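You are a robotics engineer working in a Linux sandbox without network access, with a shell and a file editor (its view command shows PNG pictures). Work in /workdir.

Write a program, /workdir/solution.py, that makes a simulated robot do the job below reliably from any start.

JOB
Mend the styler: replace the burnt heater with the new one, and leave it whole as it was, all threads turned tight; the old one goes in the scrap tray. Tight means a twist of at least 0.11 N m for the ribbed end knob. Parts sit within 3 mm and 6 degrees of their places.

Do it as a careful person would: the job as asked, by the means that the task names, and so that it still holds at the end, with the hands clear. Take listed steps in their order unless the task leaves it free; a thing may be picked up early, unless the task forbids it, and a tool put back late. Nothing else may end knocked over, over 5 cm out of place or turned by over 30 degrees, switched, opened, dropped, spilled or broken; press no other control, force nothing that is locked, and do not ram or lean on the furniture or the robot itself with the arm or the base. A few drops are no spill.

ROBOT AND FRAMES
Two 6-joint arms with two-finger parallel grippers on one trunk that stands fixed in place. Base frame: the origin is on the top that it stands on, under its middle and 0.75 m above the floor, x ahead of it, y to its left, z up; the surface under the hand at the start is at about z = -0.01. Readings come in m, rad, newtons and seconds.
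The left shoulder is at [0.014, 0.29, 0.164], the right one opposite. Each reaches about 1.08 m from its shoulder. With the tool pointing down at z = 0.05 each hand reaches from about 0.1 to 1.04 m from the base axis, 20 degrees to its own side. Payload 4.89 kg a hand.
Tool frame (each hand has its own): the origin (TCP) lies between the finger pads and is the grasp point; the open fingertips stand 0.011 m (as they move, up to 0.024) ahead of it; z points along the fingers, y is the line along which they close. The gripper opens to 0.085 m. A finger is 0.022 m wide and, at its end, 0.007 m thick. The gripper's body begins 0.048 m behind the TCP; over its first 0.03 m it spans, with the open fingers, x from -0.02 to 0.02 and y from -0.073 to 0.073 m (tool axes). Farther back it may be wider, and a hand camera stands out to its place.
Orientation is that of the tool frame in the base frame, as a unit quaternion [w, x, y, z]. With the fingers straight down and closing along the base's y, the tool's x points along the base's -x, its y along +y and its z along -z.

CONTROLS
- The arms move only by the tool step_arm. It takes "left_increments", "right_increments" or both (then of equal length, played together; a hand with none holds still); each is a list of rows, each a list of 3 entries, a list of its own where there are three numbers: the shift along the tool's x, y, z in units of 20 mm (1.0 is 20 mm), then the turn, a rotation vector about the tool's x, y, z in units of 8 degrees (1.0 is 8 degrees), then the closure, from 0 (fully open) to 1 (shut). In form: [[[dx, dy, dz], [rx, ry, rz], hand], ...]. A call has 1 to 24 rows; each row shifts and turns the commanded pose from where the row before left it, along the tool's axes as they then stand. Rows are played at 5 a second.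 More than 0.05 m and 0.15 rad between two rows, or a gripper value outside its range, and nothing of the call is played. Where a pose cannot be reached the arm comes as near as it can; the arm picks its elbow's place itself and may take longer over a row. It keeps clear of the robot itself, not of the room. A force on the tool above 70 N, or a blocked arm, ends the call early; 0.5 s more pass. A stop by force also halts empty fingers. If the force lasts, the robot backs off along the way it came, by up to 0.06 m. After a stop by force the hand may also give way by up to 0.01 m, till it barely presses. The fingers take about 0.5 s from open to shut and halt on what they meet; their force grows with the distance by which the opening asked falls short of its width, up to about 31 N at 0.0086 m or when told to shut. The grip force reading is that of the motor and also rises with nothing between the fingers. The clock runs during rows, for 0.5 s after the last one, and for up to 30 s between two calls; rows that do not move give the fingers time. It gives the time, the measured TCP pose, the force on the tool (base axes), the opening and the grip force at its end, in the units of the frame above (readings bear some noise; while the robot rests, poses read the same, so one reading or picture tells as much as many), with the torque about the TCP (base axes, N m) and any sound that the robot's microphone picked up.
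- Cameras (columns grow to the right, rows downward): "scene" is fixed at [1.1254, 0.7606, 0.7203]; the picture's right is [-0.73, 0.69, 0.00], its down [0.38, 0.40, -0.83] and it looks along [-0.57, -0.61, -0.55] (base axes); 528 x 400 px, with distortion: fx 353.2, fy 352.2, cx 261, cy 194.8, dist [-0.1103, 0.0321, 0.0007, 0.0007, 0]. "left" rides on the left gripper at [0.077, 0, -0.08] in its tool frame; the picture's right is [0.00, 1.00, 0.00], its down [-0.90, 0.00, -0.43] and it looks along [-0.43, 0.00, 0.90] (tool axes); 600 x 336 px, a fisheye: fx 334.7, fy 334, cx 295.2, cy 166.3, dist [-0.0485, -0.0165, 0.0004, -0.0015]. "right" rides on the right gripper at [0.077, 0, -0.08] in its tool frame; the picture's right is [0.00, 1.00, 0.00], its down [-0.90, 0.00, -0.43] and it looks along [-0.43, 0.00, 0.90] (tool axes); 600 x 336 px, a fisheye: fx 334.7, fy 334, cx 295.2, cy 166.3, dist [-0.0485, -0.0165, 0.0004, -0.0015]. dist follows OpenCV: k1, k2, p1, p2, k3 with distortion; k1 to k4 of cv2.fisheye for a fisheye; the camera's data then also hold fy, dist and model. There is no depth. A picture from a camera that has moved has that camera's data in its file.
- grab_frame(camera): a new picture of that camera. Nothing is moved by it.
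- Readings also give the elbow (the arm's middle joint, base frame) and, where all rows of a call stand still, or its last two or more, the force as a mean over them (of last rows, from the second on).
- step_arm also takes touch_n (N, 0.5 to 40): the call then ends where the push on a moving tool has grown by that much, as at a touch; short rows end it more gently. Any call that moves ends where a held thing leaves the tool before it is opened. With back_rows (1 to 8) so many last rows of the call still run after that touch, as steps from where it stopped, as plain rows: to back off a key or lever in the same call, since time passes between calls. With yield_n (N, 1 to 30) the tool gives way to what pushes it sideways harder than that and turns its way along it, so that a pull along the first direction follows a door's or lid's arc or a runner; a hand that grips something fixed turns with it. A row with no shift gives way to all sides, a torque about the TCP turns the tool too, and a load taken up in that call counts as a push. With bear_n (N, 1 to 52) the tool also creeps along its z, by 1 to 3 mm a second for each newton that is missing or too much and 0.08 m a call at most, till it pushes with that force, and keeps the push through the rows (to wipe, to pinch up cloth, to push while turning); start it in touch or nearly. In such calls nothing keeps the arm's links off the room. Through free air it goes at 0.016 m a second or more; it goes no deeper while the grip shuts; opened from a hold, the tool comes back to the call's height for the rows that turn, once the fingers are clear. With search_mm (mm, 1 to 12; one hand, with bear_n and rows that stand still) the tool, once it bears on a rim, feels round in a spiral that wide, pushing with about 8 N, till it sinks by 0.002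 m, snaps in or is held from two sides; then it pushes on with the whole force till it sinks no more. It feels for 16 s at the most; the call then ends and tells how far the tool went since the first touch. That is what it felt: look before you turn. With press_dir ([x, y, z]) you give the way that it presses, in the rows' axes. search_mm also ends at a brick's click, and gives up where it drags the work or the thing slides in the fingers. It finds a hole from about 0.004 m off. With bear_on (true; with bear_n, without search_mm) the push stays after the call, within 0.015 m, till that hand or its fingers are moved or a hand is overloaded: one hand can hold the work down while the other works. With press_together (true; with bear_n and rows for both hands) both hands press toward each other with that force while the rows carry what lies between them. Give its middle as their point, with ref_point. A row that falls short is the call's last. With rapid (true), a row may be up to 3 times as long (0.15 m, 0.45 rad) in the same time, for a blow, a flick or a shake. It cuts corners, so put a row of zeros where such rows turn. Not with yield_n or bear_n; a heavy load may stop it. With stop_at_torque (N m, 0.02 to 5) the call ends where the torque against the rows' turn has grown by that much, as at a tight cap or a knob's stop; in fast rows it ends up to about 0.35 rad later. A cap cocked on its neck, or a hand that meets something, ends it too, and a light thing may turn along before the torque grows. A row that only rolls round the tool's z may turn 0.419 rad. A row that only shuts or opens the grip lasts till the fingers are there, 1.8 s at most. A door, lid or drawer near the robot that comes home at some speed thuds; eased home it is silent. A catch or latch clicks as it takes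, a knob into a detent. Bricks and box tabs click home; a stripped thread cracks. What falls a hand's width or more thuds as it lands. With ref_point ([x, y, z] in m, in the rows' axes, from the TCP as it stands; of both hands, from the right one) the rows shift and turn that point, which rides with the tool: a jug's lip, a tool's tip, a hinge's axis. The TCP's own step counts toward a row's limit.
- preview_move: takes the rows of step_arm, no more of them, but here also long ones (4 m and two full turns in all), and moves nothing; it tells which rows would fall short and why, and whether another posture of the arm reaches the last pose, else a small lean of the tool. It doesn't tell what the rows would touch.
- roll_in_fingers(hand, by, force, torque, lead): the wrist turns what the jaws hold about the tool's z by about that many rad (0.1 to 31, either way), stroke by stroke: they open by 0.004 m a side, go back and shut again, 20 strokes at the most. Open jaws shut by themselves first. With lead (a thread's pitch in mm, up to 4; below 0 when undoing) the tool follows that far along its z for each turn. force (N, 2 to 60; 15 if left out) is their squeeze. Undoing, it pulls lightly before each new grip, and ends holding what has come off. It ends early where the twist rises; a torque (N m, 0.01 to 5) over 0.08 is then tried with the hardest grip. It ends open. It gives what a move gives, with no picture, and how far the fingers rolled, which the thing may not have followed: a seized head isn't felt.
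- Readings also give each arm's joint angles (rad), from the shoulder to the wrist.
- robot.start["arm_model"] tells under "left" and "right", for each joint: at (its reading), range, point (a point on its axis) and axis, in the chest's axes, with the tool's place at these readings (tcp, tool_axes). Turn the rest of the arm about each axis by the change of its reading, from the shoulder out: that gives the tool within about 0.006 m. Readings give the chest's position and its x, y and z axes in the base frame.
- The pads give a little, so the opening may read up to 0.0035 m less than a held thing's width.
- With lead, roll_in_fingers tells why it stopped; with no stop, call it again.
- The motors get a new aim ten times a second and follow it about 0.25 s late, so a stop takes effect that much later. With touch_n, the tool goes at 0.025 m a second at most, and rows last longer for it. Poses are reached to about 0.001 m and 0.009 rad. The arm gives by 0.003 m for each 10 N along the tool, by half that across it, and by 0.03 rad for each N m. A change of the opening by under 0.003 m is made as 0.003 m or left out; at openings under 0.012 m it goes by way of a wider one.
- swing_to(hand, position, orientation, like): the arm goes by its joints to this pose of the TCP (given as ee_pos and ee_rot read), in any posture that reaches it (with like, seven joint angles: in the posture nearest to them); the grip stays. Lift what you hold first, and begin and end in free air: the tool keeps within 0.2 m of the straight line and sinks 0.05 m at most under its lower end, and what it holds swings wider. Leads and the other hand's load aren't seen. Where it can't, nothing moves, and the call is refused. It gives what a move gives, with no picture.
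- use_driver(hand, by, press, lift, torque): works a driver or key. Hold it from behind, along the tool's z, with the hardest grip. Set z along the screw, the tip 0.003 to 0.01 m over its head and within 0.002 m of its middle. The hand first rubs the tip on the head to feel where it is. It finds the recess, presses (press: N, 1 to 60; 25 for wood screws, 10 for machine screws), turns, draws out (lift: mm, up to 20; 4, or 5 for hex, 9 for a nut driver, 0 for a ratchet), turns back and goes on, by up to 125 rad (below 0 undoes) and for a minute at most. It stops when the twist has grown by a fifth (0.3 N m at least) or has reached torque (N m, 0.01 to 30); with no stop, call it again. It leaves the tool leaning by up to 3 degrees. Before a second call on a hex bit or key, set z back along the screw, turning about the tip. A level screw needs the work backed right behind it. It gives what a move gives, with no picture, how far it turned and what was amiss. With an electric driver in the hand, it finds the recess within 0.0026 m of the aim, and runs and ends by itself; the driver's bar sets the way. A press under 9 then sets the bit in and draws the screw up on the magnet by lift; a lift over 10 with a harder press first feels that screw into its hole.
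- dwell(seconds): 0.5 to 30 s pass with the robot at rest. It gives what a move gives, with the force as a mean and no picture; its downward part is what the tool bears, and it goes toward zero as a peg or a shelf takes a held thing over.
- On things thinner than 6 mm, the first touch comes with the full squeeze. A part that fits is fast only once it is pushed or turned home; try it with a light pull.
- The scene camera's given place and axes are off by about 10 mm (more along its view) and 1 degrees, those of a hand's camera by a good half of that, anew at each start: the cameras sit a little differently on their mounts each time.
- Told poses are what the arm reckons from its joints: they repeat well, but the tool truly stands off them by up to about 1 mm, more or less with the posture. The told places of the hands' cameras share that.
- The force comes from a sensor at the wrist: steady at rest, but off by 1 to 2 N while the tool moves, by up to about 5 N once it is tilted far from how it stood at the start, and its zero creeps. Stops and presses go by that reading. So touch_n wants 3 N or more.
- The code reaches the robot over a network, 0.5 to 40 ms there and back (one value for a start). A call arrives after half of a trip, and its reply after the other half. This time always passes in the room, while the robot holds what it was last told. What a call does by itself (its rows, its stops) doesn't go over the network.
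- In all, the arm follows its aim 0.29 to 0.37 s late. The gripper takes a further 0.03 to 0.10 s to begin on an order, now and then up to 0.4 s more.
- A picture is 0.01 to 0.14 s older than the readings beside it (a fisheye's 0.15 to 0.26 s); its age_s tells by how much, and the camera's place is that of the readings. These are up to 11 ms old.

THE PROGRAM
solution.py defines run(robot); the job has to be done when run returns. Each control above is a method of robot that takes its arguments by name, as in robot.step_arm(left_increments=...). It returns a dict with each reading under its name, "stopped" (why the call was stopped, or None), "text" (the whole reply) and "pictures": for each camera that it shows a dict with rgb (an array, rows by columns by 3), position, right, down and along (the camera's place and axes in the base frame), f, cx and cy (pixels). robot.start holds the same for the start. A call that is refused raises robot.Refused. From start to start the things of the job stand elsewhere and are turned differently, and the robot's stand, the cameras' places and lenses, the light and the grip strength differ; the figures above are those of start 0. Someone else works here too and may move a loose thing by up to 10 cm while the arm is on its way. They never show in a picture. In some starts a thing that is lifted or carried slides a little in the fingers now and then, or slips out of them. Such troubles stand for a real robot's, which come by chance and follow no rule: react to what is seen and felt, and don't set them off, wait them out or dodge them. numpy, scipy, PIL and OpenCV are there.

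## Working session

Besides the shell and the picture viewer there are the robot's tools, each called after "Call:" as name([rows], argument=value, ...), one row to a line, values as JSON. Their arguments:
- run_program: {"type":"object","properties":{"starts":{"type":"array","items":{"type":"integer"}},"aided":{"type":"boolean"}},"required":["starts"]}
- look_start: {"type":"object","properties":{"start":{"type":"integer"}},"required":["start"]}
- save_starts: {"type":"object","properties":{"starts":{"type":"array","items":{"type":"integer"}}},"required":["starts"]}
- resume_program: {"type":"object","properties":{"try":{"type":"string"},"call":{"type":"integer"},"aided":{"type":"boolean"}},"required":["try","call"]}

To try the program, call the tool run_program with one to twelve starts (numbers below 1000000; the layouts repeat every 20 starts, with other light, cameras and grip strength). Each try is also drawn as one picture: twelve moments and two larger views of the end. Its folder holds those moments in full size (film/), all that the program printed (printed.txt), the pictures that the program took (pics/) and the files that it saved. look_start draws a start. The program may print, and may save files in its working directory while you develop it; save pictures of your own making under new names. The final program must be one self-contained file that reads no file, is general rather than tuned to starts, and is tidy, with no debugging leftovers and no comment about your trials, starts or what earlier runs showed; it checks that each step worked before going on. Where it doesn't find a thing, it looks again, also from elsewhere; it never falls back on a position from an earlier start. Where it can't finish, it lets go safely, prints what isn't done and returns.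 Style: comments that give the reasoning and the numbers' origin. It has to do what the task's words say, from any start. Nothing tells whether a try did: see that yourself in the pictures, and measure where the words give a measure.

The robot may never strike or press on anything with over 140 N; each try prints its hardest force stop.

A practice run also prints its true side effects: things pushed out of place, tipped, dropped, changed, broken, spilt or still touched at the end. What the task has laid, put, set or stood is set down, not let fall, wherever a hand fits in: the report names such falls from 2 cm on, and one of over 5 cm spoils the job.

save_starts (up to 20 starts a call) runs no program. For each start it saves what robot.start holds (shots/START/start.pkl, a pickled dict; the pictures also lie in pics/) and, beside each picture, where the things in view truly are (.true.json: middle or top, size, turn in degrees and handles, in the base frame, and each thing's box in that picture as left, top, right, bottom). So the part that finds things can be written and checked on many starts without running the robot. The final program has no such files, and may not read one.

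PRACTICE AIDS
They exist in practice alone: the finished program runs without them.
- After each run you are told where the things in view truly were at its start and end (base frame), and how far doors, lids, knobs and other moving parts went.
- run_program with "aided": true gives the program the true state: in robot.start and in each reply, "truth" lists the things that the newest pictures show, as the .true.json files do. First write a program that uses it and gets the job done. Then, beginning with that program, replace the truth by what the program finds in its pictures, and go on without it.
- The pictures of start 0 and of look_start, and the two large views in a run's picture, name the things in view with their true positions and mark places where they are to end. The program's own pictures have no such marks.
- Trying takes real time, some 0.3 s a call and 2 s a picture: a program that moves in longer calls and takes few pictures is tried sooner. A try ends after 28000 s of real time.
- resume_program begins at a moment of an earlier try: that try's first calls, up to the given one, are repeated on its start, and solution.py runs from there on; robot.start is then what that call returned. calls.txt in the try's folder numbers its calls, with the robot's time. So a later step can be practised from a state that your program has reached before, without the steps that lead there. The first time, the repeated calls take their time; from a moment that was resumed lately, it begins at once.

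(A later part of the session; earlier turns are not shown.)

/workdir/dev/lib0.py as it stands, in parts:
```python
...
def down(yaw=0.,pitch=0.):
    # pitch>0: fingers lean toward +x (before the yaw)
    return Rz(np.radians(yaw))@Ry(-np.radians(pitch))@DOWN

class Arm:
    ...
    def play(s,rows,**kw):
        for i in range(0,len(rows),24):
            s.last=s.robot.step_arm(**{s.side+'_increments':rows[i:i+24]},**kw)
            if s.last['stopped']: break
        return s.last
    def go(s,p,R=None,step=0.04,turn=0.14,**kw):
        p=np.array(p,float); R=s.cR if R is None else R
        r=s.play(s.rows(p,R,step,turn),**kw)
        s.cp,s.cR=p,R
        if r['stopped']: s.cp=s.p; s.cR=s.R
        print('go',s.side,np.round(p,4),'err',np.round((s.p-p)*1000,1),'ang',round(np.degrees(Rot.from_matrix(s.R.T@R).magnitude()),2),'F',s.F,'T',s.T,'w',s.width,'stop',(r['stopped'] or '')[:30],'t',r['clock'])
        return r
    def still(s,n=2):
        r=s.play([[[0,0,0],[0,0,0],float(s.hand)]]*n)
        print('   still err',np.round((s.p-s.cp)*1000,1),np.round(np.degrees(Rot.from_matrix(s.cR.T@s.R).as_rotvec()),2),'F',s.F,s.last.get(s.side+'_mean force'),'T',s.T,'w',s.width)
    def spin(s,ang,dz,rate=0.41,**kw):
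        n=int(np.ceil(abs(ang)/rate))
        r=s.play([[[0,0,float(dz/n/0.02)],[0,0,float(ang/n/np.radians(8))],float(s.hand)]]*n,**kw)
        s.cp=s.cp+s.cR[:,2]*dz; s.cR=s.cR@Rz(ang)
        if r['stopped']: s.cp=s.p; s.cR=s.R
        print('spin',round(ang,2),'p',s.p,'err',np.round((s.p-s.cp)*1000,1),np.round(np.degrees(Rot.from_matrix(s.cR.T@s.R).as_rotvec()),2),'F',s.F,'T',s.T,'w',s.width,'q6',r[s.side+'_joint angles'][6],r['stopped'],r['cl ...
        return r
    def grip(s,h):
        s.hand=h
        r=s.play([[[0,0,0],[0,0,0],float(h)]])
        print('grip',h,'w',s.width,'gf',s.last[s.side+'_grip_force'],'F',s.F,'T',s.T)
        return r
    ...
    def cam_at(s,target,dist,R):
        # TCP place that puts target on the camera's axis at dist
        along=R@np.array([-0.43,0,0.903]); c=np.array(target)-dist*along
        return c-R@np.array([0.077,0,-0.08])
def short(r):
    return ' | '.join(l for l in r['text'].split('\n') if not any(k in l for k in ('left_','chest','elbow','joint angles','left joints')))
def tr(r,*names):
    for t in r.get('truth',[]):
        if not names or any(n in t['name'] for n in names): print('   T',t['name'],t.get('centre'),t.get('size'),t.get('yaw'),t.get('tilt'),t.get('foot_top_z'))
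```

```bash
cd /workdir; python3 - <<'EOF'
s=open('dev/lib0.py').read()
s=s.replace("""        if r['stopped']: s.cp=s.p; s.cR=s.R
""","""        if r['stopped']: s.cp=s.p; s.cR=s.R
        s.cp=s.p+np.clip(s.cp-s.p,-0.0006,0.0006)
""")
s=s.replace("np.round((s.p-p)*1000,1)","np.round((s.p-p)*1000,1)")
open('dev/lib0.py','w').write(s)
EOF
cat > dev/e5.py <<'EOF'
def run(robot):
    t0=time.time()
    L=Arm(robot,'left'); A=Arm(robot,'right')
    known={}
    def upd(r):
        for t in r.get('truth',[]):
            if 'centre' in t: known[t['name']]=t
            elif 'top' in t: known['tray']=t
    upd(robot.start)
    cnt=[0]
    def snap(n):
        cnt[0]+=1
        r=robot.grab_frame(camera='right'); upd(r); pic=r['pictures']['right']; name=f'v{cnt[0]:02d}_{n}'
        cv2.imwrite(name+'.png',pic['rgb'][:,:,::-1])
        pickle.dump((pic,{k:v for k,v in r.items() if k!='pictures'},A.p,A.R),open(name+'.pkl','wb'))
    def pos(n): upd(A.last); return np.array(known[n]['centre'])
    def held(n,tag):
        upd(A.last); t=known[n]
        print('## held',n,tag,np.round((np.array(t['centre'])-A.p)*1000),'tilt',t['tilt'],'yaw',t['yaw'],'w',A.width,'t',A.last['clock'])
    S=pos('ribbed end knob')*[1,1,0]; Z=lambda z:np.array([0,0,z])
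    L.go([0.40,0.35,0.40],down())
    A.go([0.55,S[1]-0.05,0.36],down()); snap('survey')
    A.go([0.70,S[1]-0.05,0.32],down()); snap('survey')
    K=S+Z(0.195)
    for yaw,pitch,d,off in [(0,0,0.19,(0,0)),(0,25,0.15,(0,0)),(0,0,0.17,(0,0.05)),(0,0,0.17,(0,-0.05)),(-100,0,0.14,(0,0)),(-175,0,0.14,(0,0)),(100,0,0.14,(0,0)),(0,0,0.14,(0,0))]:
        R=down(yaw,pitch)
        if yaw==100: A.go(A.cp,down(-40))
        A.go(A.cam_at(K,d,R)+[off[0],off[1],0],R,turn=0.149); snap('cal')
    A.go(S+Z(0.215),down()); snap('cal')
    A.hand=0.55
    A.go(S+Z(0.198),down(),step=0.02)
    hi,lo=A.last["right joints allow a turn about the tool's z of"]
    A.spin(hi-0.15,0)
    z=0.198
    for i in range(10):
        A.grip(0.85)
        A.spin(-5.7,-0.0009); z+=0.0009
        if i>=5:
            A.go(S+Z(z+0.003)); A.still()
            if A.last['right_mean force'][2]>-1.0: break
            A.go(S+Z(z))
        A.grip(0.55)
        A.spin(5.7,0); A.go(S+Z(z))
    A.go(S+Z(0.235),step=0.01); held('ribbed end knob','up')
    hi,lo=A.last["right joints allow a turn about the tool's z of"]
    A.spin(-lo*0+Rot.from_matrix(A.cR.T@down()).as_rotvec()[2]%(2*np.pi),0); snap('knob_held')
    H=pos('new heater'); spots=[]
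    for k in range(3):
        best=None
        for dx in np.arange(-0.26,-0.05,0.02):
            for dy in np.arange(-0.14,0.05,0.02):
                p=S+[dx,dy,0]
                c=min([np.linalg.norm((p-q)[:2]) for q in spots+[H]]+[np.linalg.norm((p-S)[:2])-0.03])
                sc=min(c,0.105)-0.02*np.hypot(dx,dy)
                if best is None or sc>best[0]: best=(sc,p)
        spots.append(best[1])
    spots=spots[::-1]
    print('spots',spots,H)
    def park(n,P,zt,opn,zc):
        A.go(P+Z(zc)); held(n,'over spot')
        A.go(P+Z(zt+0.015)); held(n,'low'); snap('low')
        A.go(P+Z(zt-0.01),step=0.004,touch_n=3); held(n,'down')
        A.grip(opn); A.go(P+Z(zt+0.05)); snap('parked'); A.go(P+Z(0.24))
    park('ribbed end knob',spots[0],0.028,0.45,0.235)
    def off(n,top,depth,opn,cl,h):
        A.hand=opn
        A.go(S+Z(0.23),down()); snap('on_rod')
        zt=top+0.023-depth
        A.go(S+Z(zt),step=0.02); A.grip(cl); held(n,'gripped'); snap('gripped')
        zc=zt+0.186-(top-h)+0.012
        A.go(S+Z(zc),step=0.015); held(n,'up'); snap('up')
        return zt-(top-h)+0.002,zc
    zt,zc=off('bristle barrel',0.173,0.014,0.4,0.75,0.07); park('bristle barrel',spots[1],zt,0.35,zc)
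    zt,zc=off('heat shield',0.163,0.02,0.45,0.85,0.06); park('heat shield',spots[2],zt,0.45,zc)
    zt,zc=off('burnt heater',0.155,0.02,0.55,0.95,0.052)
    T=np.array(known['tray']['top']); az=np.degrees(np.arctan2(T[1]+0.42,T[0]-0.06))+8
    R=down(az,42); u=R[:,2]; foot=T+0.02*u*[1,1,0]+Z(0.006); p=foot-0.055*u
    A.go(S+[0.06,-0.04,0.26],down(az,20)); snap('tray')
    A.go(p+[-0.02,-0.01,0.13],R); snap('tray'); held('burnt heater','over tray')
    A.go(p+Z(0.015),R); A.go(p-Z(0.01),step=0.004,touch_n=3); held('burnt heater','in tray'); snap('tray')
    A.grip(0.6); A.go(A.cp-0.03*u+Z(0.02)); A.go(p+[-0.02,-0.01,0.13],R); snap('tray'); tr(A.last,'burnt')
    A.go(S+[0.06,-0.04,0.26],down(az,20)); snap('tray'); A.go(S+Z(0.24),down()); snap('rod')
    def on(n,h,depth,opn,cl,seat,yaw=0):
        for k in range(3):
            P=pos(n)*[1,1,0]; R=down(yaw)
            A.hand=opn
            if k==0: A.go(P+Z(0.24),R); snap('find')
            A.go(P+Z(h+0.06),R); snap('find')
            if np.linalg.norm((pos(n)-P)[:2])<0.002: break
            print('## MOVED',n,P,known[n]); A.go(A.cp*[1,1,0]+Z(0.24))
        if known[n]['tilt']>10: print('## LYING',known[n]); return False
        P=pos(n)*[1,1,0]
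        zt=0.002+h+0.023-depth
        A.go(P+Z(zt),step=0.02); A.grip(cl); held(n,'gripped'); snap('gripped')
        ln=zt-0.002; zc=0.186+ln+0.012
        A.go(P+Z(zc)); held(n,'up')
        if yaw: A.go(A.cp,down())
        A.go(S+Z(zc),down()); held(n,'over rod'); snap('over_rod')
        A.go(S+Z(zc-0.008)); A.still()
        r=A.go(S+Z(seat+ln-0.005),step=0.005,touch_n=3); held(n,'inserted')
        for k in range(3):
            if A.p[2]<seat+ln+0.002: break
            r=A.play([[[0,0,0],[0,0,0],float(A.hand)]]*3,bear_n=8,search_mm=4); A.cp=A.p; A.cR=A.R
            print('## search',short(r)); held(n,'searched')
        snap('seated')
        return True
    d=pos('new heater')-S
    yaw=0
    if np.linalg.norm(d[:2])<0.14: yaw=(np.degrees(np.arctan2(-d[1],-d[0]))+180)%360-180
    for n,h,depth,opn,cl,seat,y in [('new heater',0.052,0.02,0.5,0.95,0.103,yaw),('heat shield',0.06,0.02,0.45,0.85,0.103,0),('bristle barrel',0.07,0.014,0.35,0.75,0.103,0)]:
        if not on(n,h,depth,opn,cl,seat,y): return
        A.grip(opn+0.05); A.go(S+Z(0.23),down(),step=0.02); snap('on_rod'); tr(A.last,n,'handle')
    if not on('ribbed end knob',0.022,0.02,0.45,0.85,0.179): return
    z=A.p[2]
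    for i in range(10):
        A.grip(0.55)
        hi,lo=A.last["right joints allow a turn about the tool's z of"]
        A.spin(lo+0.15,0); A.go(S+Z(z))
        A.grip(0.85)
        r=A.spin(5.7,0.0009,rate=0.3,stop_at_torque=0.08); z-=0.0009
        tr(A.last,'knob','handle','barrel')
        if r['stopped']: print(short(r)); break
    for k in range(6):
        A.still()
        if abs(A.T[2])>0.16: break
        r=A.spin(0.03,0,rate=0.03)
    tr(A.last,'knob','handle','barrel')
    A.grip(0.5); A.go(S+Z(0.26)); snap('end')
    print('real',time.time()-t0)
EOF
cat dev/lib0.py dev/e5.py > solution.py
```

```text
(no output)
```

Call:
run_program(starts=[0], aided=true)

```text
start 0: the program ran to its end; ended at 383 s after 245 calls; force stops 0; side effects: none; picture: runs/007_start0/film.png
truly, at the start (base frame, m): new heater middle [0.646, -0.012, 0.028], turned -33.0 degrees; heat shield middle [0.747, -0.005, 0.133], turned 180.0 degrees; bristle barrel middle [0.747, -0.005, 0.138], turned 180.0 degrees; ribbed end knob middle [0.747, -0.005, 0.184], turned 180.0 degrees; scrap tray top [0.972, 0.0, 0.006], turned 180.0 degrees; styler leaflet middle [0.726, -0.331, 0.123], turned 178.0 degrees; styler handle middle [0.747, -0.005, 0.096], turned 180.0 degrees
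truly, at the end (base frame, m): new heater middle [0.747, -0.006, 0.129], turned -38.0 degrees; bristle barrel middle [0.746, -0.006, 0.138], turned -177.0 degrees; ribbed end knob middle [0.747, -0.005, 0.184], turned 137.0 degrees; burnt heater middle [0.955, -0.008, 0.015], turned -58.0 degrees; scrap tray top [0.972, 0.0, 0.006], turned 180.0 degrees; styler handle middle [0.747, -0.005, 0.096], turned 176.0 degrees; green work board middle [0.747, -0.06, 0.019], turned 180.0 degrees; scrap tray middle [0.972, 0.0, 0.015], turned 180.0 degrees; styler leaflet middle [0.726, -0.331, 0.123], turned 178.0 degrees
0 [0.173, 0.195]
   T styler handle [0.747, -0.005, 0.096] [0.037, 0.037, 0.181] -176.0 0 [0.005, 0.186]
clock: 368.6 | right_ee_pos: [0.7466, -0.0051, 0.199] | right_ee_rot: [-0.002, 0.3, 0.954, 0.0] | right_contact_force: [-0.3, 0.1, 0.1] | right_ft_torque: [-0.03, -0.02, -0.05] | right_width: 0.0252 | right_grip_force: 31.3 | right joints allow a turn about the tool's z of: [2.094, -3.84] | stopped in row 15 (right hand): the torque grew by the amount asked; the commanded pose is now the measured one
   still err [0. 0. 0.] [ 0.   -0.   -2.39] F [-0.5  0.6  0.6] [-0.42, 0.33, 0.62] T [-0.06 -0.04 -0.05] w 0.0252
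spin 0.03 p [ 0.7467 -0.0051  0.199 ] err [0.1 0.  0. ] [ 0.  -0.  -2.7] F [0.  0.3 0.5] T [-0.04 -0.03  0.01] w 0.0252 q6 0.967 None 370.6
   still err [0.1 0.  0. ] [ 0.   -0.   -2.66] F [0.  0.  0.2] [0.06, 0.15, 0.34] T [-0.01 -0.04 -0.02] w 0.0252
spin 0.03 p [ 0.7466 -0.0051  0.199 ] err [0. 0. 0.] [-0.11  0.04 -2.71] F [0.  0.6 0.6] T [-0.06 -0.01  0.03] w 0.0252 q6 0.997 None 372.6
   still err [0.1 0.  0. ] [-0.11  0.04 -2.6 ] F [0.2 0.4 0.4] [0.03, 0.49, 0.6] T [-0.03  0.03  0.  ] w 0.0252
spin 0.03 p [ 0.7467 -0.0051  0.199 ] err [0.1 0.  0. ] [-0.11  0.04 -2.62] F [0.  0.2 0.6] T [-0.02 -0.01  0.01] w 0.0252 q6 1.028 None 374.6
   still err [0.1 0.  0. ] [-0.    0.   -2.62] F [0.1 0.2 0.5] [0.21, 0.31, 0.47] T [-0.02  0.01  0.  ] w 0.0252
spin 0.03 p [ 0.7466 -0.0051  0.199 ] err [0. 0. 0.] [-0.11  0.04 -2.89] F [-0.1  0.3  0.3] T [-0.02  0.    0.02] w 0.0252 q6 1.054 None 376.6
   still err [0. 0. 0.] [-0.01  0.   -2.78] F [0.1 0.3 0.3] [-0.01, 0.4, 0.34] T [-0.03  0.02  0.  ] w 0.0252
spin 0.03 p [ 0.7466 -0.005   0.199 ] err [0.  0.1 0. ] [-0.12  0.05 -2.65] F [0.6 0.3 0.5] T [-0.01  0.07  0.02] w 0.0252 q6 1.089 None 378.6
   still err [0.  0.1 0. ] [-0.12  0.05 -2.65] F [0.5 0.1 0.2] [0.23, 0.2, 0.36] T [0.03 0.05 0.  ] w 0.0252
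spin 0.03 p [ 0.7466 -0.005   0.199 ] err [0.  0.1 0. ] [-0.12  0.05 -2.92] F [0.1 0.  0.2] T [0.04 0.01 0.09] w 0.0252 q6 1.114 None 380.6
   T bristle barrel [0.746, -0.006, 0.138] [0.046, 0.043, 0.07] -177.0 0 [0.103, 0.173]
   T ribbed end knob [0.747, -0.005, 0.184] [0.026, 0.025, 0.022] 137.0 0 [0.173, 0.195]
   T styler handle [0.747, -0.005, 0.096] [0.037, 0.037, 0.181] 176.0 0 [0.005, 0.186]
grip 0.5 w 0.043 gf 0.1 F [0.2 0.1 0.1] T [0.02 0.02 0.02]
go right [ 0.747 -0.005  0.26 ] err [-0.2 -0.1 -0.3] ang 2.67 F [ 0.   0.3 -0.2] T [-0.02 -0.02  0.  ] w 0.043 stop  t 382.8
real 614.1050086021423
```

```bash
cd /workdir; grep -E '^(##|spots|   T|spin 5.7|clock)' runs/007_start0/printed.txt | cut -c1-200; echo; awk '/^go/ {print}' runs/007_start0/printed.txt | python3 -c "
import sys,re
for l in sys.stdin:
    e=[float(x) for x in re.search(r'err \[(.*?)\]',l).group(1).split()]
    F=[float(x) for x in re.search(r'F \[(.*?)\]',l).group(1).split()]
    if max(map(abs,e))>1.6 or max(map(abs,F))>2: print(l[:160].rstrip())
"
```

```text
spin 5.7 p [ 0.7459 -0.0077  0.1994] err [-0.3 -0.5  0.4] [  0.     0.   -21.03] F [0.1 0.1 0.4] T [-0.02  0.01  0.01] w 0.0381 q6 2.822 None 40.9
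spin 5.7 p [ 0.7456 -0.0054  0.2009] err [-0.5 -0.4  0.6] [ 1.100e-01  2.000e-02 -2.128e+01] F [0.1 0.2 0.2] T [-0.01  0.03  0.  ] w 0.0381 q6 2.82 None 51.0
spin 5.7 p [ 0.7468 -0.0051  0.2023] err [ 0.2 -0.1  0.6] [ 1.100e-01  2.000e-02 -2.117e+01] F [0.1 0.2 0.4] T [-0.03  0.01  0.  ] w 0.0381 q6 2.82 None 61.1
spin 5.7 p [ 0.7468 -0.0053  0.2028] err [-0.2 -0.3  0.6] [  0.25  -0.08 -21.13] F [-0.2  0.1  0. ] T [-0.01 -0.03  0.  ] w 0.0381 q6 2.824 None 71.3
spin 5.7 p [ 0.747  -0.0049  0.2031] err [0.  0.1 0.6] [ 1.100e-01  2.000e-02 -2.113e+01] F [-0.2  0.4  0.1] T [-0.05 -0.03  0.01] w 0.0385 q6 2.824 None 81.4
spin 5.7 p [ 0.747  -0.005   0.2041] err [0.  0.  0.6] [-2.000e-02  1.100e-01 -2.128e+01] F [-0.1  0.   0.6] T [ 0.01 -0.01  0.01] w 0.0385 q6 2.82 None 94.8
## held ribbed end knob up [  0.   0. -15.] tilt 0 yaw -56.0 w 0.0255 t 103.6
spots [array([0.547, 0.035, 0.   ]), array([ 0.567, -0.085,  0.   ]), array([ 0.667, -0.125,  0.   ])] [ 0.646 -0.012  0.028]
## held ribbed end knob over spot [  1.  -0. -15.] tilt 0 yaw 139.0 w 0.0255 t 107.9
## held ribbed end knob low [  0.   1. -15.] tilt 0 yaw 139.0 w 0.0255 t 109.8
## held ribbed end knob down [  0.   1. -15.] tilt 0 yaw 139.0 w 0.0255 t 112.1
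## held bristle barrel gripped [ -0.   0. -45.] tilt 0 yaw -176.0 w 0.0343 t 120.3
## held bristle barrel up [ -0.   0. -44.] tilt 0 yaw -176.0 w 0.0343 t 122.4
## held bristle barrel over spot [ -1.  -0. -44.] tilt 0 yaw -176.0 w 0.0343 t 124.2
## held bristle barrel low [ -1.   0. -43.] tilt 0 yaw -173.0 w 0.0339 t 125.8
## held bristle barrel down [  0.   0. -43.] tilt 0 yaw -173.0 w 0.0339 t 127.8
## held heat shield gripped [  0.   0. -34.] tilt 0 yaw -176.0 w 0.0259 t 135.8
## held heat shield up [ -1.   0. -33.] tilt 0 yaw -176.0 w 0.0259 t 137.9
## held heat shield over spot [  0.   0. -34.] tilt 0 yaw -176.0 w 0.0259 t 139.5
## held heat shield low [  0.  -0. -33.] tilt 0 yaw -176.0 w 0.0259 t 141.2
## held heat shield down [ -1.   0. -34.] tilt 0 yaw -176.0 w 0.0259 t 143.0
## held burnt heater gripped [ -0.  -0. -28.] tilt 0 yaw -177.0 w 0.0171 t 151.4
## held burnt heater up [ -1.  -0. -28.] tilt 0 yaw -177.0 w 0.0171 t 153.5
## held burnt heater over tray [ 15.  10. -22.] tilt 42 yaw -144.0 w 0.0171 t 156.8
## held burnt heater in tray [ 15.  10. -22.] tilt 42 yaw -144.0 w 0.0171 t 160.0
   T burnt heater [0.955, -0.008, 0.015] [0.018, 0.017, 0.052] -58.0 90 [0.003, 0.026]
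## held new heater gripped [  0.   0. -29.] tilt 1 yaw -32.0 w 0.0171 t 172.4
## held new heater up [  0.   0. -40.] tilt 1 yaw -32.0 w 0.0171 t 174.1
## held new heater over rod [  0.  -0. -41.] tilt 1 yaw -36.0 w 0.0171 t 176.3
## held new heater inserted [ -0.   0. -41.] tilt 1 yaw -36.0 w 0.0171 t 182.5
## search clock: 199.8 | right_ee_pos: [0.7466, -0.0052, 0.1676] | right_ee_rot: [0.005, -0.01, 1.0, 0.001] | right_contact_force: [0.7, 0.3, 9.9] | right_mean force: [-1.09, -0.38, 7.89] | right_ft_t
## held new heater searched [  0.   0. -39.] tilt 0 yaw -34.0 w 0.0171 t 199.8
## search clock: 216.7 | right_ee_pos: [0.7459, -0.0054, 0.1658] | right_ee_rot: [0.002, -0.002, 1.0, 0.001] | right_contact_force: [1.5, -0.5, 8.4] | right_mean force: [0.27, -0.13, 8.06] | right_ft_
## held new heater searched [  0.   0. -37.] tilt 0 yaw -35.0 w 0.0171 t 216.7
## search clock: 233.6 | right_ee_pos: [0.7453, -0.0053, 0.1641] | right_ee_rot: [0.003, 0.0, 1.0, -0.001] | right_contact_force: [1.1, -0.1, 6.5] | right_mean force: [1.0, -0.64, 8.01] | right_ft_tor
## held new heater searched [  1.   0. -35.] tilt 0 yaw -35.0 w 0.0171 t 233.6
   T new heater [0.746, -0.005, 0.129] [0.018, 0.017, 0.052] -35.0 0 [0.103, 0.155]
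   T styler handle [0.747, -0.005, 0.096] [0.037, 0.037, 0.181] 180.0 0 [0.005, 0.186]
## held heat shield gripped [  1.   0. -33.] tilt 0 yaw -176.0 w 0.0259 t 242.2
## held heat shield up [  1.   0. -33.] tilt 0 yaw -176.0 w 0.0259 t 243.9
## held heat shield over rod [  2.   1. -32.] tilt 0 yaw -172.0 w 0.0255 t 245.4
## held heat shield inserted [  1.   0. -33.] tilt 0 yaw -172.0 w 0.0255 t 252.1
   T heat shield [0.747, -0.004, 0.133] [0.026, 0.026, 0.06] -172.0 1 [0.103, 0.163]
   T styler handle [0.747, -0.005, 0.096] [0.037, 0.037, 0.181] 180.0 0 [0.005, 0.186]
## held bristle barrel gripped [ -1.  -0. -44.] tilt 0 yaw -173.0 w 0.0339 t 260.2
## held bristle barrel up [ -1.   0. -45.] tilt 0 yaw -173.0 w 0.0339 t 261.9
## held bristle barrel over rod [ -1.  -0. -44.] tilt 0 yaw -173.0 w 0.0339 t 263.6
## held bristle barrel inserted [ -1.  -0. -44.] tilt 0 yaw -173.0 w 0.0339 t 270.2
   T bristle barrel [0.746, -0.005, 0.138] [0.046, 0.043, 0.07] -173.0 0 [0.103, 0.173]
   T styler handle [0.747, -0.005, 0.096] [0.037, 0.037, 0.181] -180.0 0 [0.005, 0.186]
## held ribbed end knob gripped [ -1.   0. -14.] tilt 1 yaw 140.0 w 0.0252 t 278.5
## held ribbed end knob up [ -1.   0. -14.] tilt 1 yaw 140.0 w 0.0252 t 280.2
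## held ribbed end knob over rod [ -1.  -0. -14.] tilt 1 yaw 140.0 w 0.0252 t 282.1
## held ribbed end knob inserted [ -1.   0. -14.] tilt 0 yaw 141.0 w 0.0252 t 285.7
spin 5.7 p [ 0.7469 -0.0054  0.2028] err [-0.1 -0.4 -0.1] [-0.27 -0.   -0.09] F [-0.2  0.2  0.6] T [-0.04 -0.01  0.04] w 0.0252 q6 2.918 None 296.1
   T bristle barrel [0.747, -0.005, 0.138] [0.046, 0.043, 0.07] -177.0 0 [0.103, 0.173]
   T ribbed end knob [0.747, -0.005, 0.189] [0.026, 0.025, 0.022] 175.0 0 [0.178, 0.2]
   T styler handle [0.747, -0.005, 0.096] [0.037, 0.037, 0.181] 176.0 0 [0.005, 0.186]
spin 5.7 p [ 0.7468 -0.0051  0.2042] err [-0.2 -0.1  0.6] [-0.2   0.12 -0.24] F [ 0.2 -0.1  0.3] T [-0.01  0.03  0.01] w 0.0255 q6 2.829 None 309.5
   T bristle barrel [0.746, -0.005, 0.139] [0.046, 0.043, 0.07] -177.0 0 [0.104, 0.174]
   T ribbed end knob [0.747, -0.005, 0.189] [0.026, 0.025, 0.022] -150.0 0 [0.178, 0.2]
   T styler handle [0.747, -0.005, 0.097] [0.037, 0.037, 0.181] 176.0 0 [0.006, 0.187]
spin 5.7 p [ 0.7468 -0.0054  0.2016] err [-0.2 -0.4  0.5] [-0.16  0.03 -0.07] F [0.3 0.  0.3] T [-0.01  0.01  0.03] w 0.0252 q6 2.922 None 321.9
   T bristle barrel [0.746, -0.005, 0.138] [0.046, 0.043, 0.07] -177.0 0 [0.103, 0.173]
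   T ribbed end knob [0.747, -0.005, 0.187] [0.026, 0.025, 0.022] -115.0 0 [0.176, 0.198]
   T styler handle [0.747, -0.005, 0.096] [0.037, 0.037, 0.181] 176.0 0 [0.005, 0.186]
spin 5.7 p [ 0.747  -0.0051  0.2013] err [ 0.  -0.1  0.6] [-0.05  0.05 -0.08] F [0.3 0.2 0.4] T [-0.02  0.01  0.  ] w 0.0255 q6 2.838 None 334.4
   T bristle barrel [0.747, -0.005, 0.138] [0.046, 0.043, 0.07] -177.0 0 [0.103, 0.173]
   T ribbed end knob [0.747, -0.005, 0.186] [0.026, 0.025, 0.022] -81.0 0 [0.175, 0.197]
   T styler handle [0.747, -0.005, 0.096] [0.037, 0.037, 0.181] 176.0 0 [0.005, 0.186]
spin 5.7 p [ 0.7469 -0.0052  0.2001] err [-0.1 -0.2  0.6] [-0.19  0.14 -0.16] F [-0.2  0.3 -0.1] T [-0.06 -0.02  0.02] w 0.0255 q6 2.927 None 347.2
   T bristle barrel [0.747, -0.005, 0.138] [0.046, 0.043, 0.07] -177.0 0 [0.103, 0.173]
   T ribbed end knob [0.747, -0.005, 0.186] [0.026, 0.025, 0.022] -47.0 0 [0.175, 0.197]
   T styler handle [0.747, -0.005, 0.096] [0.037, 0.037, 0.181] 176.0 0 [0.005, 0.186]
spin 5.7 p [ 0.7468 -0.0052  0.1998] err [-0.2 -0.2  0.6] [-0.12 -0.09 -0.06] F [ 0.1 -0.1  0.3] T [ 0.03 -0.06  0.02] w 0.0259 q6 2.845 None 358.5
   T bristle barrel [0.746, -0.005, 0.138] [0.046, 0.043, 0.07] -177.0 0 [0.103, 0.173]
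   T ribbed end knob [0.747, -0.005, 0.185] [0.026, 0.025, 0.022] -13.0 0 [0.174, 0.196]
   T styler handle [0.747, -0.005, 0.096] [0.037, 0.037, 0.181] 176.0 0 [0.005, 0.186]
spin 5.7 p [ 0.7466 -0.0051  0.199 ] err [0. 0. 0.] [0. 0. 0.] F [-0.3  0.1  0.1] T [-0.03 -0.02 -0.05] w 0.0252 q6 0.984 stopped in row 15 (right hand): the torque grew by the amount asked; the comma
   T bristle barrel [0.747, -0.006, 0.138] [0.046, 0.043, 0.07] -169.0 0 [0.103, 0.173]
   T ribbed end knob [0.747, -0.005, 0.184] [0.026, 0.025, 0.022] 145.0 0 [0.173, 0.195]
   T styler handle [0.747, -0.005, 0.096] [0.037, 0.037, 0.181] -176.0 0 [0.005, 0.186]
clock: 368.6 | right_ee_pos: [0.7466, -0.0051, 0.199] | right_ee_rot: [-0.002, 0.3, 0.954, 0.0] | right_contact_force: [-0.3, 0.1, 0.1] | right_ft_torque: [-0.03, -0.02, -0.05] | right_width: 0.0252 |
   T bristle barrel [0.746, -0.006, 0.138] [0.046, 0.043, 0.07] -177.0 0 [0.103, 0.173]
   T ribbed end knob [0.747, -0.005, 0.184] [0.026, 0.025, 0.022] 137.0 0 [0.173, 0.195]
   T styler handle [0.747, -0.005, 0.096] [0.037, 0.037, 0.181] 176.0 0 [0.005, 0.186]

go right [ 0.7303 -0.0065  0.2414] err [ 4.6 -4.6  0.6] ang 21.13 F [ 0.  -0.4  0.3] T [0.07 0.   0.01] w 0.0851 stop  t 15.5
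go right [0.7441 0.0115 0.2414] err [-8.3  1.8  0.3] ang 21.18 F [ 0.3 -0.3  0.1] T [ 0.06  0.04 -0.01] w 0.0851 stop  t 23.7
go right [ 0.7638 -0.005   0.2414] err [ 3.3 11.6  0.2] ang 20.98 F [-0.4  0.4  0.1] T [-0.07 -0.04  0.  ] w 0.0851 stop  t 26.9
go right [ 0.747 -0.005  0.215] err [ 6.4 -6.1  0.6] ang 20.98 F [-0.2  0.2  0.5] T [ 0.   -0.04  0.01] w 0.0851 stop  t 27.9
go right [ 0.747 -0.005  0.198] err [-1.4 -2.8  0.7] ang 20.98 F [0.1 0.  0.2] T [0.02 0.03 0.03] w 0.0388 stop  t 29.5
go right [ 0.747  -0.005   0.2064] err [ 0.  -0.2 -0. ] ang 21.13 F [ 0.   0.  -2.2] T [ 0.01  0.02 -0.01] w 0.0255 stop  t 87.8
go right [0.547 0.035 0.235] err [ -0.8 -74.8   0.7] ang 21.32 F [0.3 0.  0. ] T [0.03 0.03 0.  ] w 0.0255 stop  t 107.9
go right [0.547 0.035 0.043] err [-28.4  -4.9   1.4] ang 21.32 F [-0.1  0.3  0.6] T [-0.02  0.    0.01] w 0.0255 stop  t 109.8
go right [0.547 0.035 0.018] err [-12.    4.5   9.9] ang 21.32 F [ 0.5 -0.1  0.8] T [0.05 0.01 0.01] w 0.0255 stop stopped in row 9 (right hand): t 112.1
go right [ 0.567 -0.085  0.071] err [-0.3 -0.2  9.2] ang 0.49 F [0.2 0.2 1.1] T [ 0.01 -0.03  0.01] w 0.0339 stop stopped in row 7 (right hand): t 127.8
go right [ 0.667 -0.125  0.055] err [ 0.6 -0.3 10.7] ang 0.26 F [-0.1  0.   0.9] T [ 0.02 -0.01  0.01] w 0.0259 stop stopped in row 6 (right hand): t 143.0
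go right [ 0.9523 -0.0127  0.0429] err [0.3 0.6 9.9] ang 0.15 F [1.3 0.5 2.2] T [-0.07  0.16  0.03] w 0.0171 stop stopped in row 7 (right hand): t 160.0
go right [ 0.747 -0.005  0.153] err [ 0.3 -0.1 16.5] ang 0.16 F [ 0.  -0.2  2. ] T [ 0.01 -0.04  0.  ] w 0.0171 stop stopped in row 18 (right hand) t 182.5
go right [ 0.747 -0.005  0.23 ] err [-0.4 -0.1 -4.1] ang 0.88 F [-0.1  0.2 -0.1] T [0. 0. 0.] w 0.0385 stop  t 236.6
go right [ 0.747 -0.005  0.161] err [-1.   0.7  4.7] ang 0.88 F [-0.1 -0.3  1.5] T [-0.01  0.01  0.  ] w 0.0255 stop stopped in row 19 (right hand) t 252.1
go right [ 0.747 -0.005  0.177] err [0.  0.2 5.2] ang 0.43 F [-0.1 -0.4  1. ] T [0.01 0.   0.01] w 0.0339 stop stopped in row 19 (right hand) t 270.2
go right [ 0.747 -0.005  0.199] err [ 0.6 -0.4  4.8] ang 0.49 F [0.2 0.3 1.4] T [0.04 0.01 0.01] w 0.0252 stop stopped in row 4 (right hand): t 285.7
```

View /workdir/runs/007_start0/film.png

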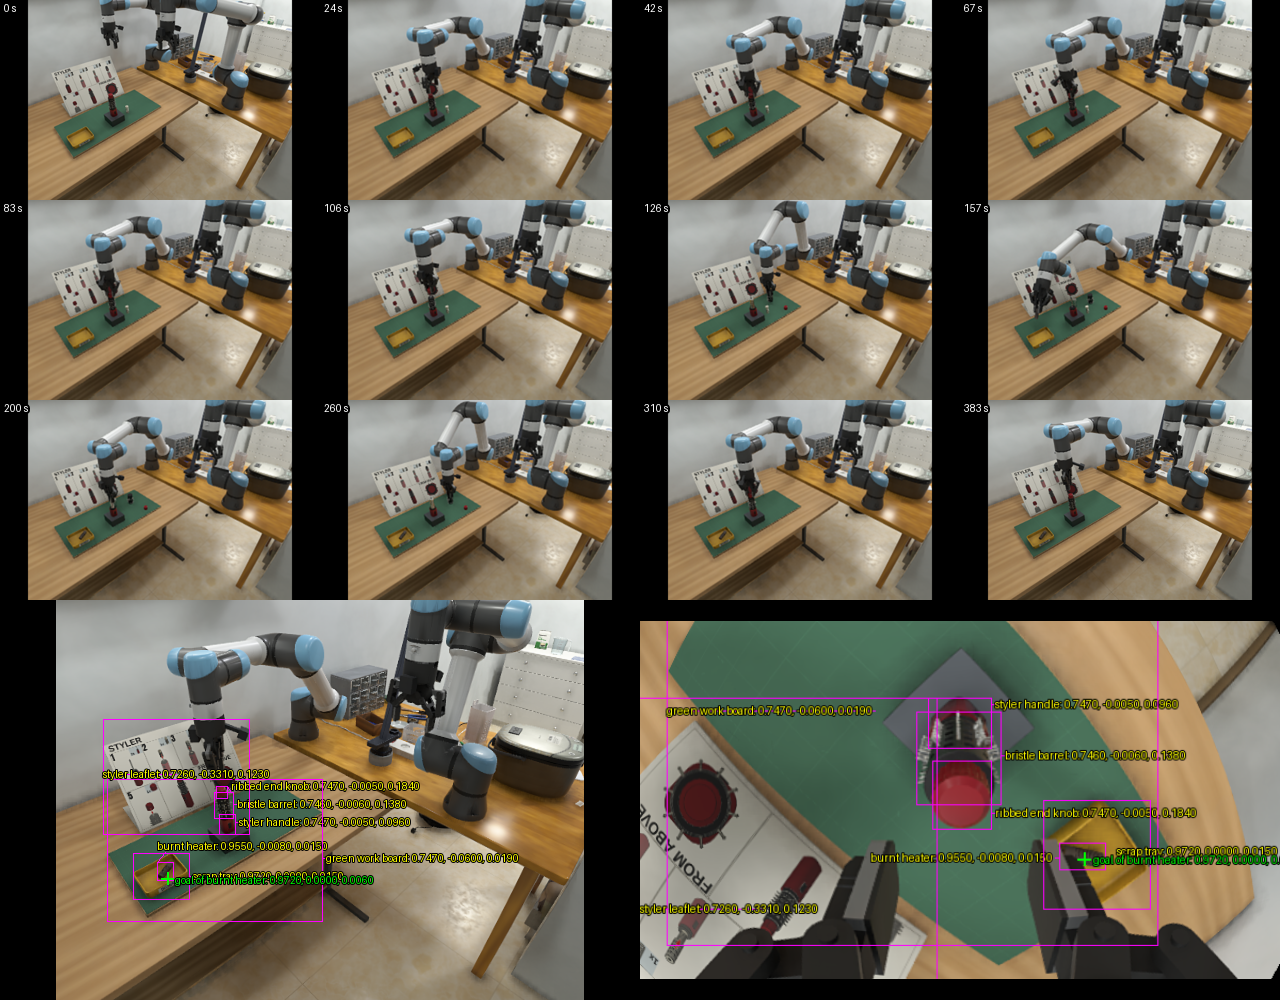

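```bash
cd /workdir; cat > dev/e6.py <<'EOF'
def run(robot):
    A=Arm(robot,'right')
    S=np.array([0.747,-0.005,0]); Z=lambda z:np.array([0,0,z])
    A.go([0.7,-0.05,0.3],down()); A.go(S+Z(0.24)); robot.grab_frame(camera='right')
    A.hand=0.55
    A.go(S+Z(0.198),down(),step=0.02)
    def rep(tag):
        r=A.last; d={t['name']:t for t in r['truth']}
        Ts=[r['right_ft_torque'][2]]+[robot.dwell(seconds=0.5)['right_ft_torque'][2] for _ in range(1)]
        print('##',tag,'q6',r['right_joint angles'][6],'Tz',Ts,'knob',d['ribbed end knob']['yaw'],'handle',d['styler handle']['yaw'],'barrel',d['bristle barrel']['yaw'],r['stopped'],[l for l in r['text'].split('\n') if 'sound' in l or 'heard' in l])
    rep('free')
    A.grip(0.85); rep('grip')
    for k in range(12):
        A.spin(-0.03,0); rep('undo')
    A.spin(-1.0,0); rep('loose')
    A.spin(1.6,0,rate=0.05,stop_at_torque=0.06); rep('stop 0.06')
    for k in range(30):
        A.spin(0.04,0); rep('tighten')
        if k>8 and abs(A.T[2])>0.45: break
    print(short(A.last))
    A.grip(0.5); A.go(S+Z(0.26))
EOF
cat dev/lib0.py dev/e6.py > solution.py
```

```text
(no output)
```

Call:
run_program(starts=[0], aided=true)

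```text
start 0: the program ran to its end; ended at 78 s after 75 calls; force stops 0; side effects: none; picture: runs/008_start0/film.png
truly, at the start (base frame, m): new heater middle [0.646, -0.012, 0.028], turned -33.0 degrees; heat shield middle [0.747, -0.005, 0.133], turned 180.0 degrees; bristle barrel middle [0.747, -0.005, 0.138], turned 180.0 degrees; ribbed end knob middle [0.747, -0.005, 0.184], turned 180.0 degrees; scrap tray top [0.972, 0.0, 0.006], turned 180.0 degrees; styler leaflet middle [0.726, -0.331, 0.123], turned 178.0 degrees; styler handle middle [0.747, -0.005, 0.096], turned 180.0 degrees
truly, at the end (base frame, m): new heater middle [0.646, -0.012, 0.028], turned -33.0 degrees; bristle barrel middle [0.747, -0.005, 0.138], turned 175.0 degrees; ribbed end knob middle [0.747, -0.005, 0.184], turned 150.0 degrees; scrap tray top [0.972, 0.0, 0.006], turned 180.0 degrees; styler handle middle [0.747, -0.005, 0.096], turned 175.0 degrees; green work board middle [0.747, -0.06, 0.019], turned 180.0 degrees; scrap tray middle [0.972, 0.0, 0.015], turned 180.0 degrees; styler leaflet middle [0.726, -0.331, 0.123], turned 178.0 degrees
 -0.0054  0.1976] err [ 0.  -0.2  0. ] [-0.04 -0.11 -0.52] F [ 0.1 -0.4  0.1] T [0.03 0.02 0.25] w 0.0252 q6 0.621 None 59.8
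## tighten q6 0.621 Tz [0.25, 0.17] knob 166.0 handle 175.0 barrel 175.0 None []
spin 0.04 p [ 0.7472 -0.0054  0.1976] err [ 0.  -0.2  0. ] [-0.04 -0.11 -0.51] F [ 0.  -0.4  0.3] T [0.04 0.01 0.29] w 0.0252 q6 0.661 None 61.7
## tighten q6 0.661 Tz [0.29, 0.18] knob 164.0 handle 175.0 barrel 175.0 None []
spin 0.04 p [ 0.7472 -0.0054  0.1976] err [ 0.  -0.2  0. ] [-0.05 -0.1  -0.6 ] F [ 0.3 -0.2  0.6] T [0.02 0.03 0.31] w 0.0252 q6 0.7 None 63.6
## tighten q6 0.7 Tz [0.31, 0.22] knob 161.0 handle 175.0 barrel 175.0 None []
spin 0.04 p [ 0.7472 -0.0054  0.1976] err [ 0.  -0.2  0. ] [-0.05 -0.1  -0.8 ] F [ 0.  -0.2  0.7] T [-0.01 -0.01  0.34] w 0.0252 q6 0.737 None 65.5
## tighten q6 0.737 Tz [0.34, 0.23] knob 159.0 handle 175.0 barrel 175.0 None []
spin 0.04 p [ 0.7472 -0.0054  0.1976] err [ 0.  -0.2  0. ] [-0.05 -0.1  -0.98] F [-0.2 -0.5  0.8] T [ 0.04 -0.04  0.39] w 0.0252 q6 0.773 None 67.4
## tighten q6 0.773 Tz [0.39, 0.28] knob 157.0 handle 175.0 barrel 175.0 None []
spin 0.04 p [ 0.7471 -0.0054  0.1976] err [-0.1 -0.2  0. ] [-0.06 -0.1  -1.04] F [ 0.2 -0.2  0.4] T [-0.01  0.02  0.43] w 0.0252 q6 0.813 None 69.3
## tighten q6 0.813 Tz [0.43, 0.31] knob 155.0 handle 175.0 barrel 175.0 None []
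spin 0.04 p [ 0.7471 -0.0054  0.1976] err [-0.1 -0.2  0. ] [-0.06 -0.1  -0.86] F [-0.3 -0.1  0.6] T [-0.02 -0.04  0.43] w 0.0248 q6 0.855 None 71.2
## tighten q6 0.855 Tz [0.43, 0.31] knob 153.0 handle 175.0 barrel 175.0 None []
spin 0.04 p [ 0.7471 -0.0054  0.1976] err [-0.1 -0.2  0. ] [-0.07 -0.09 -1.04] F [0.1 0.  0.4] T [-0.04  0.01  0.45] w 0.0248 q6 0.894 None 73.1
## tighten q6 0.894 Tz [0.45, 0.33] knob 152.0 handle 175.0 barrel 175.0 None []
spin 0.04 p [ 0.7471 -0.0054  0.1976] err [-0.1 -0.2  0. ] [-0.07 -0.09 -1.08] F [-0.2  0.1  0.5] T [-0.05 -0.04  0.48] w 0.0248 q6 0.932 None 75.0
## tighten q6 0.932 Tz [0.48, 0.37] knob 150.0 handle 175.0 barrel 175.0 None []
clock: 75.0 | right_ee_pos: [0.7471, -0.0054, 0.1976] | right_ee_rot: [0.0, 0.275, 0.962, 0.0] | right_contact_force: [-0.2, 0.1, 0.5] | right_ft_torque: [-0.05, -0.04, 0.48] | right_width: 0.0248 | right_grip_force: 30.7 | right joints allow a turn about the tool's z of: [2.094, -4.014]
grip 0.5 w 0.043 gf 0.1 F [-0.2  0.3  0.5] T [-0.04 -0.03  0.  ]
go right [ 0.747 -0.005  0.26 ] err [-0.3  0.2  0.3] ang 0.31 F [ 0.3 -0.1  0. ] T [0.02 0.07 0.01] w 0.043 stop  t 78.2
```

```bash
cd /workdir; grep '^##' runs/008_start0/printed.txt | cut -c1-160
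```

```text
## free q6 0.377 Tz [0.01, 0.0] knob 180.0 handle 180.0 barrel 180.0 None []
## grip q6 0.377 Tz [0.01, 0.01] knob 180.0 handle 180.0 barrel 180.0 None []
## undo q6 0.351 Tz [-0.01, 0.0] knob -179.0 handle -179.0 barrel -179.0 None []
## undo q6 0.319 Tz [-0.02, -0.01] knob -177.0 handle -177.0 barrel -177.0 None []
## undo q6 0.293 Tz [-0.12, -0.06] knob -175.0 handle -176.0 barrel -176.0 None []
## undo q6 0.257 Tz [-0.09, -0.05] knob -173.0 handle -176.0 barrel -176.0 None []
## undo q6 0.232 Tz [-0.1, -0.06] knob -172.0 handle -176.0 barrel -176.0 None []
## undo q6 0.197 Tz [-0.09, -0.05] knob -170.0 handle -176.0 barrel -176.0 None []
## undo q6 0.169 Tz [-0.08, -0.05] knob -168.0 handle -176.0 barrel -176.0 None []
## undo q6 0.14 Tz [-0.07, -0.06] knob -167.0 handle -176.0 barrel -176.0 None []
## undo q6 0.105 Tz [-0.07, -0.05] knob -165.0 handle -176.0 barrel -176.0 None []
## undo q6 0.08 Tz [-0.05, -0.03] knob -163.0 handle -176.0 barrel -176.0 None []
## undo q6 0.045 Tz [-0.05, -0.04] knob -161.0 handle -176.0 barrel -176.0 None []
## undo q6 0.017 Tz [-0.04, -0.02] knob -160.0 handle -176.0 barrel -176.0 None []
## loose q6 -0.983 Tz [0.0, 0.01] knob -102.0 handle -176.0 barrel -176.0 None []
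## stop 0.06 q6 0.19 Tz [-0.01, 0.01] knob -169.0 handle 177.0 barrel 177.0 stopped in row 24 (right hand): the torque grew by the amount asked; the commanded p
## tighten q6 0.225 Tz [0.07, 0.05] knob -171.0 handle 176.0 barrel 176.0 None []
## tighten q6 0.264 Tz [0.06, 0.04] knob -174.0 handle 176.0 barrel 176.0 None []
## tighten q6 0.305 Tz [0.09, 0.06] knob -176.0 handle 176.0 barrel 176.0 None []
## tighten q6 0.344 Tz [0.11, 0.07] knob -178.0 handle 176.0 barrel 176.0 None []
## tighten q6 0.384 Tz [0.12, 0.09] knob 179.0 handle 176.0 barrel 176.0 None []
## tighten q6 0.428 Tz [0.14, 0.02] knob 177.0 handle 176.0 barrel 176.0 None []
## tighten q6 0.463 Tz [0.16, 0.1] knob 175.0 handle 176.0 barrel 176.0 None []
## tighten q6 0.506 Tz [0.18, 0.11] knob 173.0 handle 176.0 barrel 176.0 None []
## tighten q6 0.541 Tz [0.21, 0.14] knob 171.0 handle 176.0 barrel 176.0 None []
## tighten q6 0.581 Tz [0.21, 0.15] knob 168.0 handle 176.0 barrel 175.0 None []
## tighten q6 0.621 Tz [0.25, 0.17] knob 166.0 handle 175.0 barrel 175.0 None []
## tighten q6 0.661 Tz [0.29, 0.18] knob 164.0 handle 175.0 barrel 175.0 None []
## tighten q6 0.7 Tz [0.31, 0.22] knob 161.0 handle 175.0 barrel 175.0 None []
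## tighten q6 0.737 Tz [0.34, 0.23] knob 159.0 handle 175.0 barrel 175.0 None []
## tighten q6 0.773 Tz [0.39, 0.28] knob 157.0 handle 175.0 barrel 175.0 None []
## tighten q6 0.813 Tz [0.43, 0.31] knob 155.0 handle 175.0 barrel 175.0 None []
## tighten q6 0.855 Tz [0.43, 0.31] knob 153.0 handle 175.0 barrel 175.0 None []
## tighten q6 0.894 Tz [0.45, 0.33] knob 152.0 handle 175.0 barrel 175.0 None []
## tighten q6 0.932 Tz [0.48, 0.37] knob 150.0 handle 175.0 barrel 175.0 None []
```

```bash
cd /workdir; cat > dev/e7.py <<'EOF'
def run(robot):
    t0=time.time()
    L=Arm(robot,'left'); A=Arm(robot,'right')
    known={}
    def upd(r):
        for t in r.get('truth',[]):
            if 'centre' in t:
                o=known.get(t['name'])
                if o and t['name']!='new heater' and np.linalg.norm(np.array(o['centre'])-t['centre'])>0.003: print('## CHANGED',o,t)
                known[t['name']]=t
    upd(robot.start)
    cnt=[0]
    def snap(n):
        cnt[0]+=1
        r=robot.grab_frame(camera='right'); upd(r); pic=r['pictures']['right']; name=f'v{cnt[0]:02d}_{n}'
        cv2.imwrite(name+'.png',pic['rgb'][:,:,::-1])
        pickle.dump((pic,{k:v for k,v in r.items() if k!='pictures'},A.p,A.R),open(name+'.pkl','wb'))
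    def pos(n): upd(A.last); return np.array(known[n]['centre'])
    def held(n,tag):
        upd(A.last); t=known[n]
        d=np.array(t['centre'])-A.p
        print('## held',tag,np.round(d*1000),'tilt',t['tilt'],'yaw',t['yaw'],'w',A.width,'gf',A.last['right_grip_force'],'t',A.last['clock'],A.last['stopped'] or '')
        return A.width>0.01
    S=pos('ribbed end knob')*[1,1,0]; Z=lambda z:np.array([0,0,z])
    H0=pos('new heater')
    L.go([0.40,0.35,0.40],down())
    A.go([0.60,S[1]-0.03,0.36],down()); snap('survey')
    K=S+Z(0.195)
    for yaw,pitch,d,off in [(0,0,0.19,(0,0)),(0,25,0.15,(0,0)),(0,0,0.17,(0,0.05)),(0,0,0.17,(0,-0.05)),(-100,0,0.14,(0,0)),(70,0,0.14,(0,0)),(170,0,0.14,(0,0))]:
        R=down(yaw,pitch)
        A.go(A.cam_at(K,d,R)+[off[0],off[1],0],R,turn=0.149); snap('cal')
    A.go(S+Z(0.215),down()); snap('cal'); A.go(S+Z(0.24))
    n='new heater'
    for rep in range(2):
        for k in range(3):
            P=pos(n)*[1,1,0]; d=P-S; yaw=0
            if np.linalg.norm(P-H0*[1,1,0])>0.003: print('## MOVED',H0,known[n],A.last['clock']); H0=P
            if np.linalg.norm(d[:2])<0.14: yaw=(np.degrees(np.arctan2(-d[1],-d[0]))+180)%360-180
            R=down(yaw); A.hand=0.5
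            A.go(P+Z(0.24),R)
            if rep==0: snap('find')
            A.go(P+Z(0.11),R); snap('find')
            if np.linalg.norm((pos(n)-P)[:2])<0.002: break
            A.go(A.cp*[1,1,0]+Z(0.24))
        if known[n]['tilt']>10: print('## LYING',known[n]); return
        A.go(P+Z(0.047),step=0.02); A.grip(1.0); held(n,'gripped')
        if rep==0: snap('gripped')
        if np.linalg.norm((pos(n)-P)[:2])>0.005: print('## MOVED late',known[n]); return
        ok=True
        for tag,q,RR in [('up',P+Z(0.27),R),('over',S+Z(0.27),down()),('back',P+Z(0.27),R),('low',P+Z(0.075),R)]:
            A.go(q,RR); ok=held(n,tag)
            if tag=='over' or not ok: snap('held')
            if not ok: break
        if not ok:
            robot.dwell(seconds=2); A.go(A.cp*[1,1,0]+Z(0.3)); A.grip(0); snap('lost'); upd(robot.grab_frame(camera='scene')); print('## LOST',known[n]); return
        A.go(P+Z(0.04),step=0.004,touch_n=3); held(n,'down')
        A.grip(0.5); A.go(P+Z(0.24)); H0=pos(n)
    print('real',time.time()-t0)
EOF
cat dev/lib0.py dev/e7.py > solution.py
```

```text
(no output)
```

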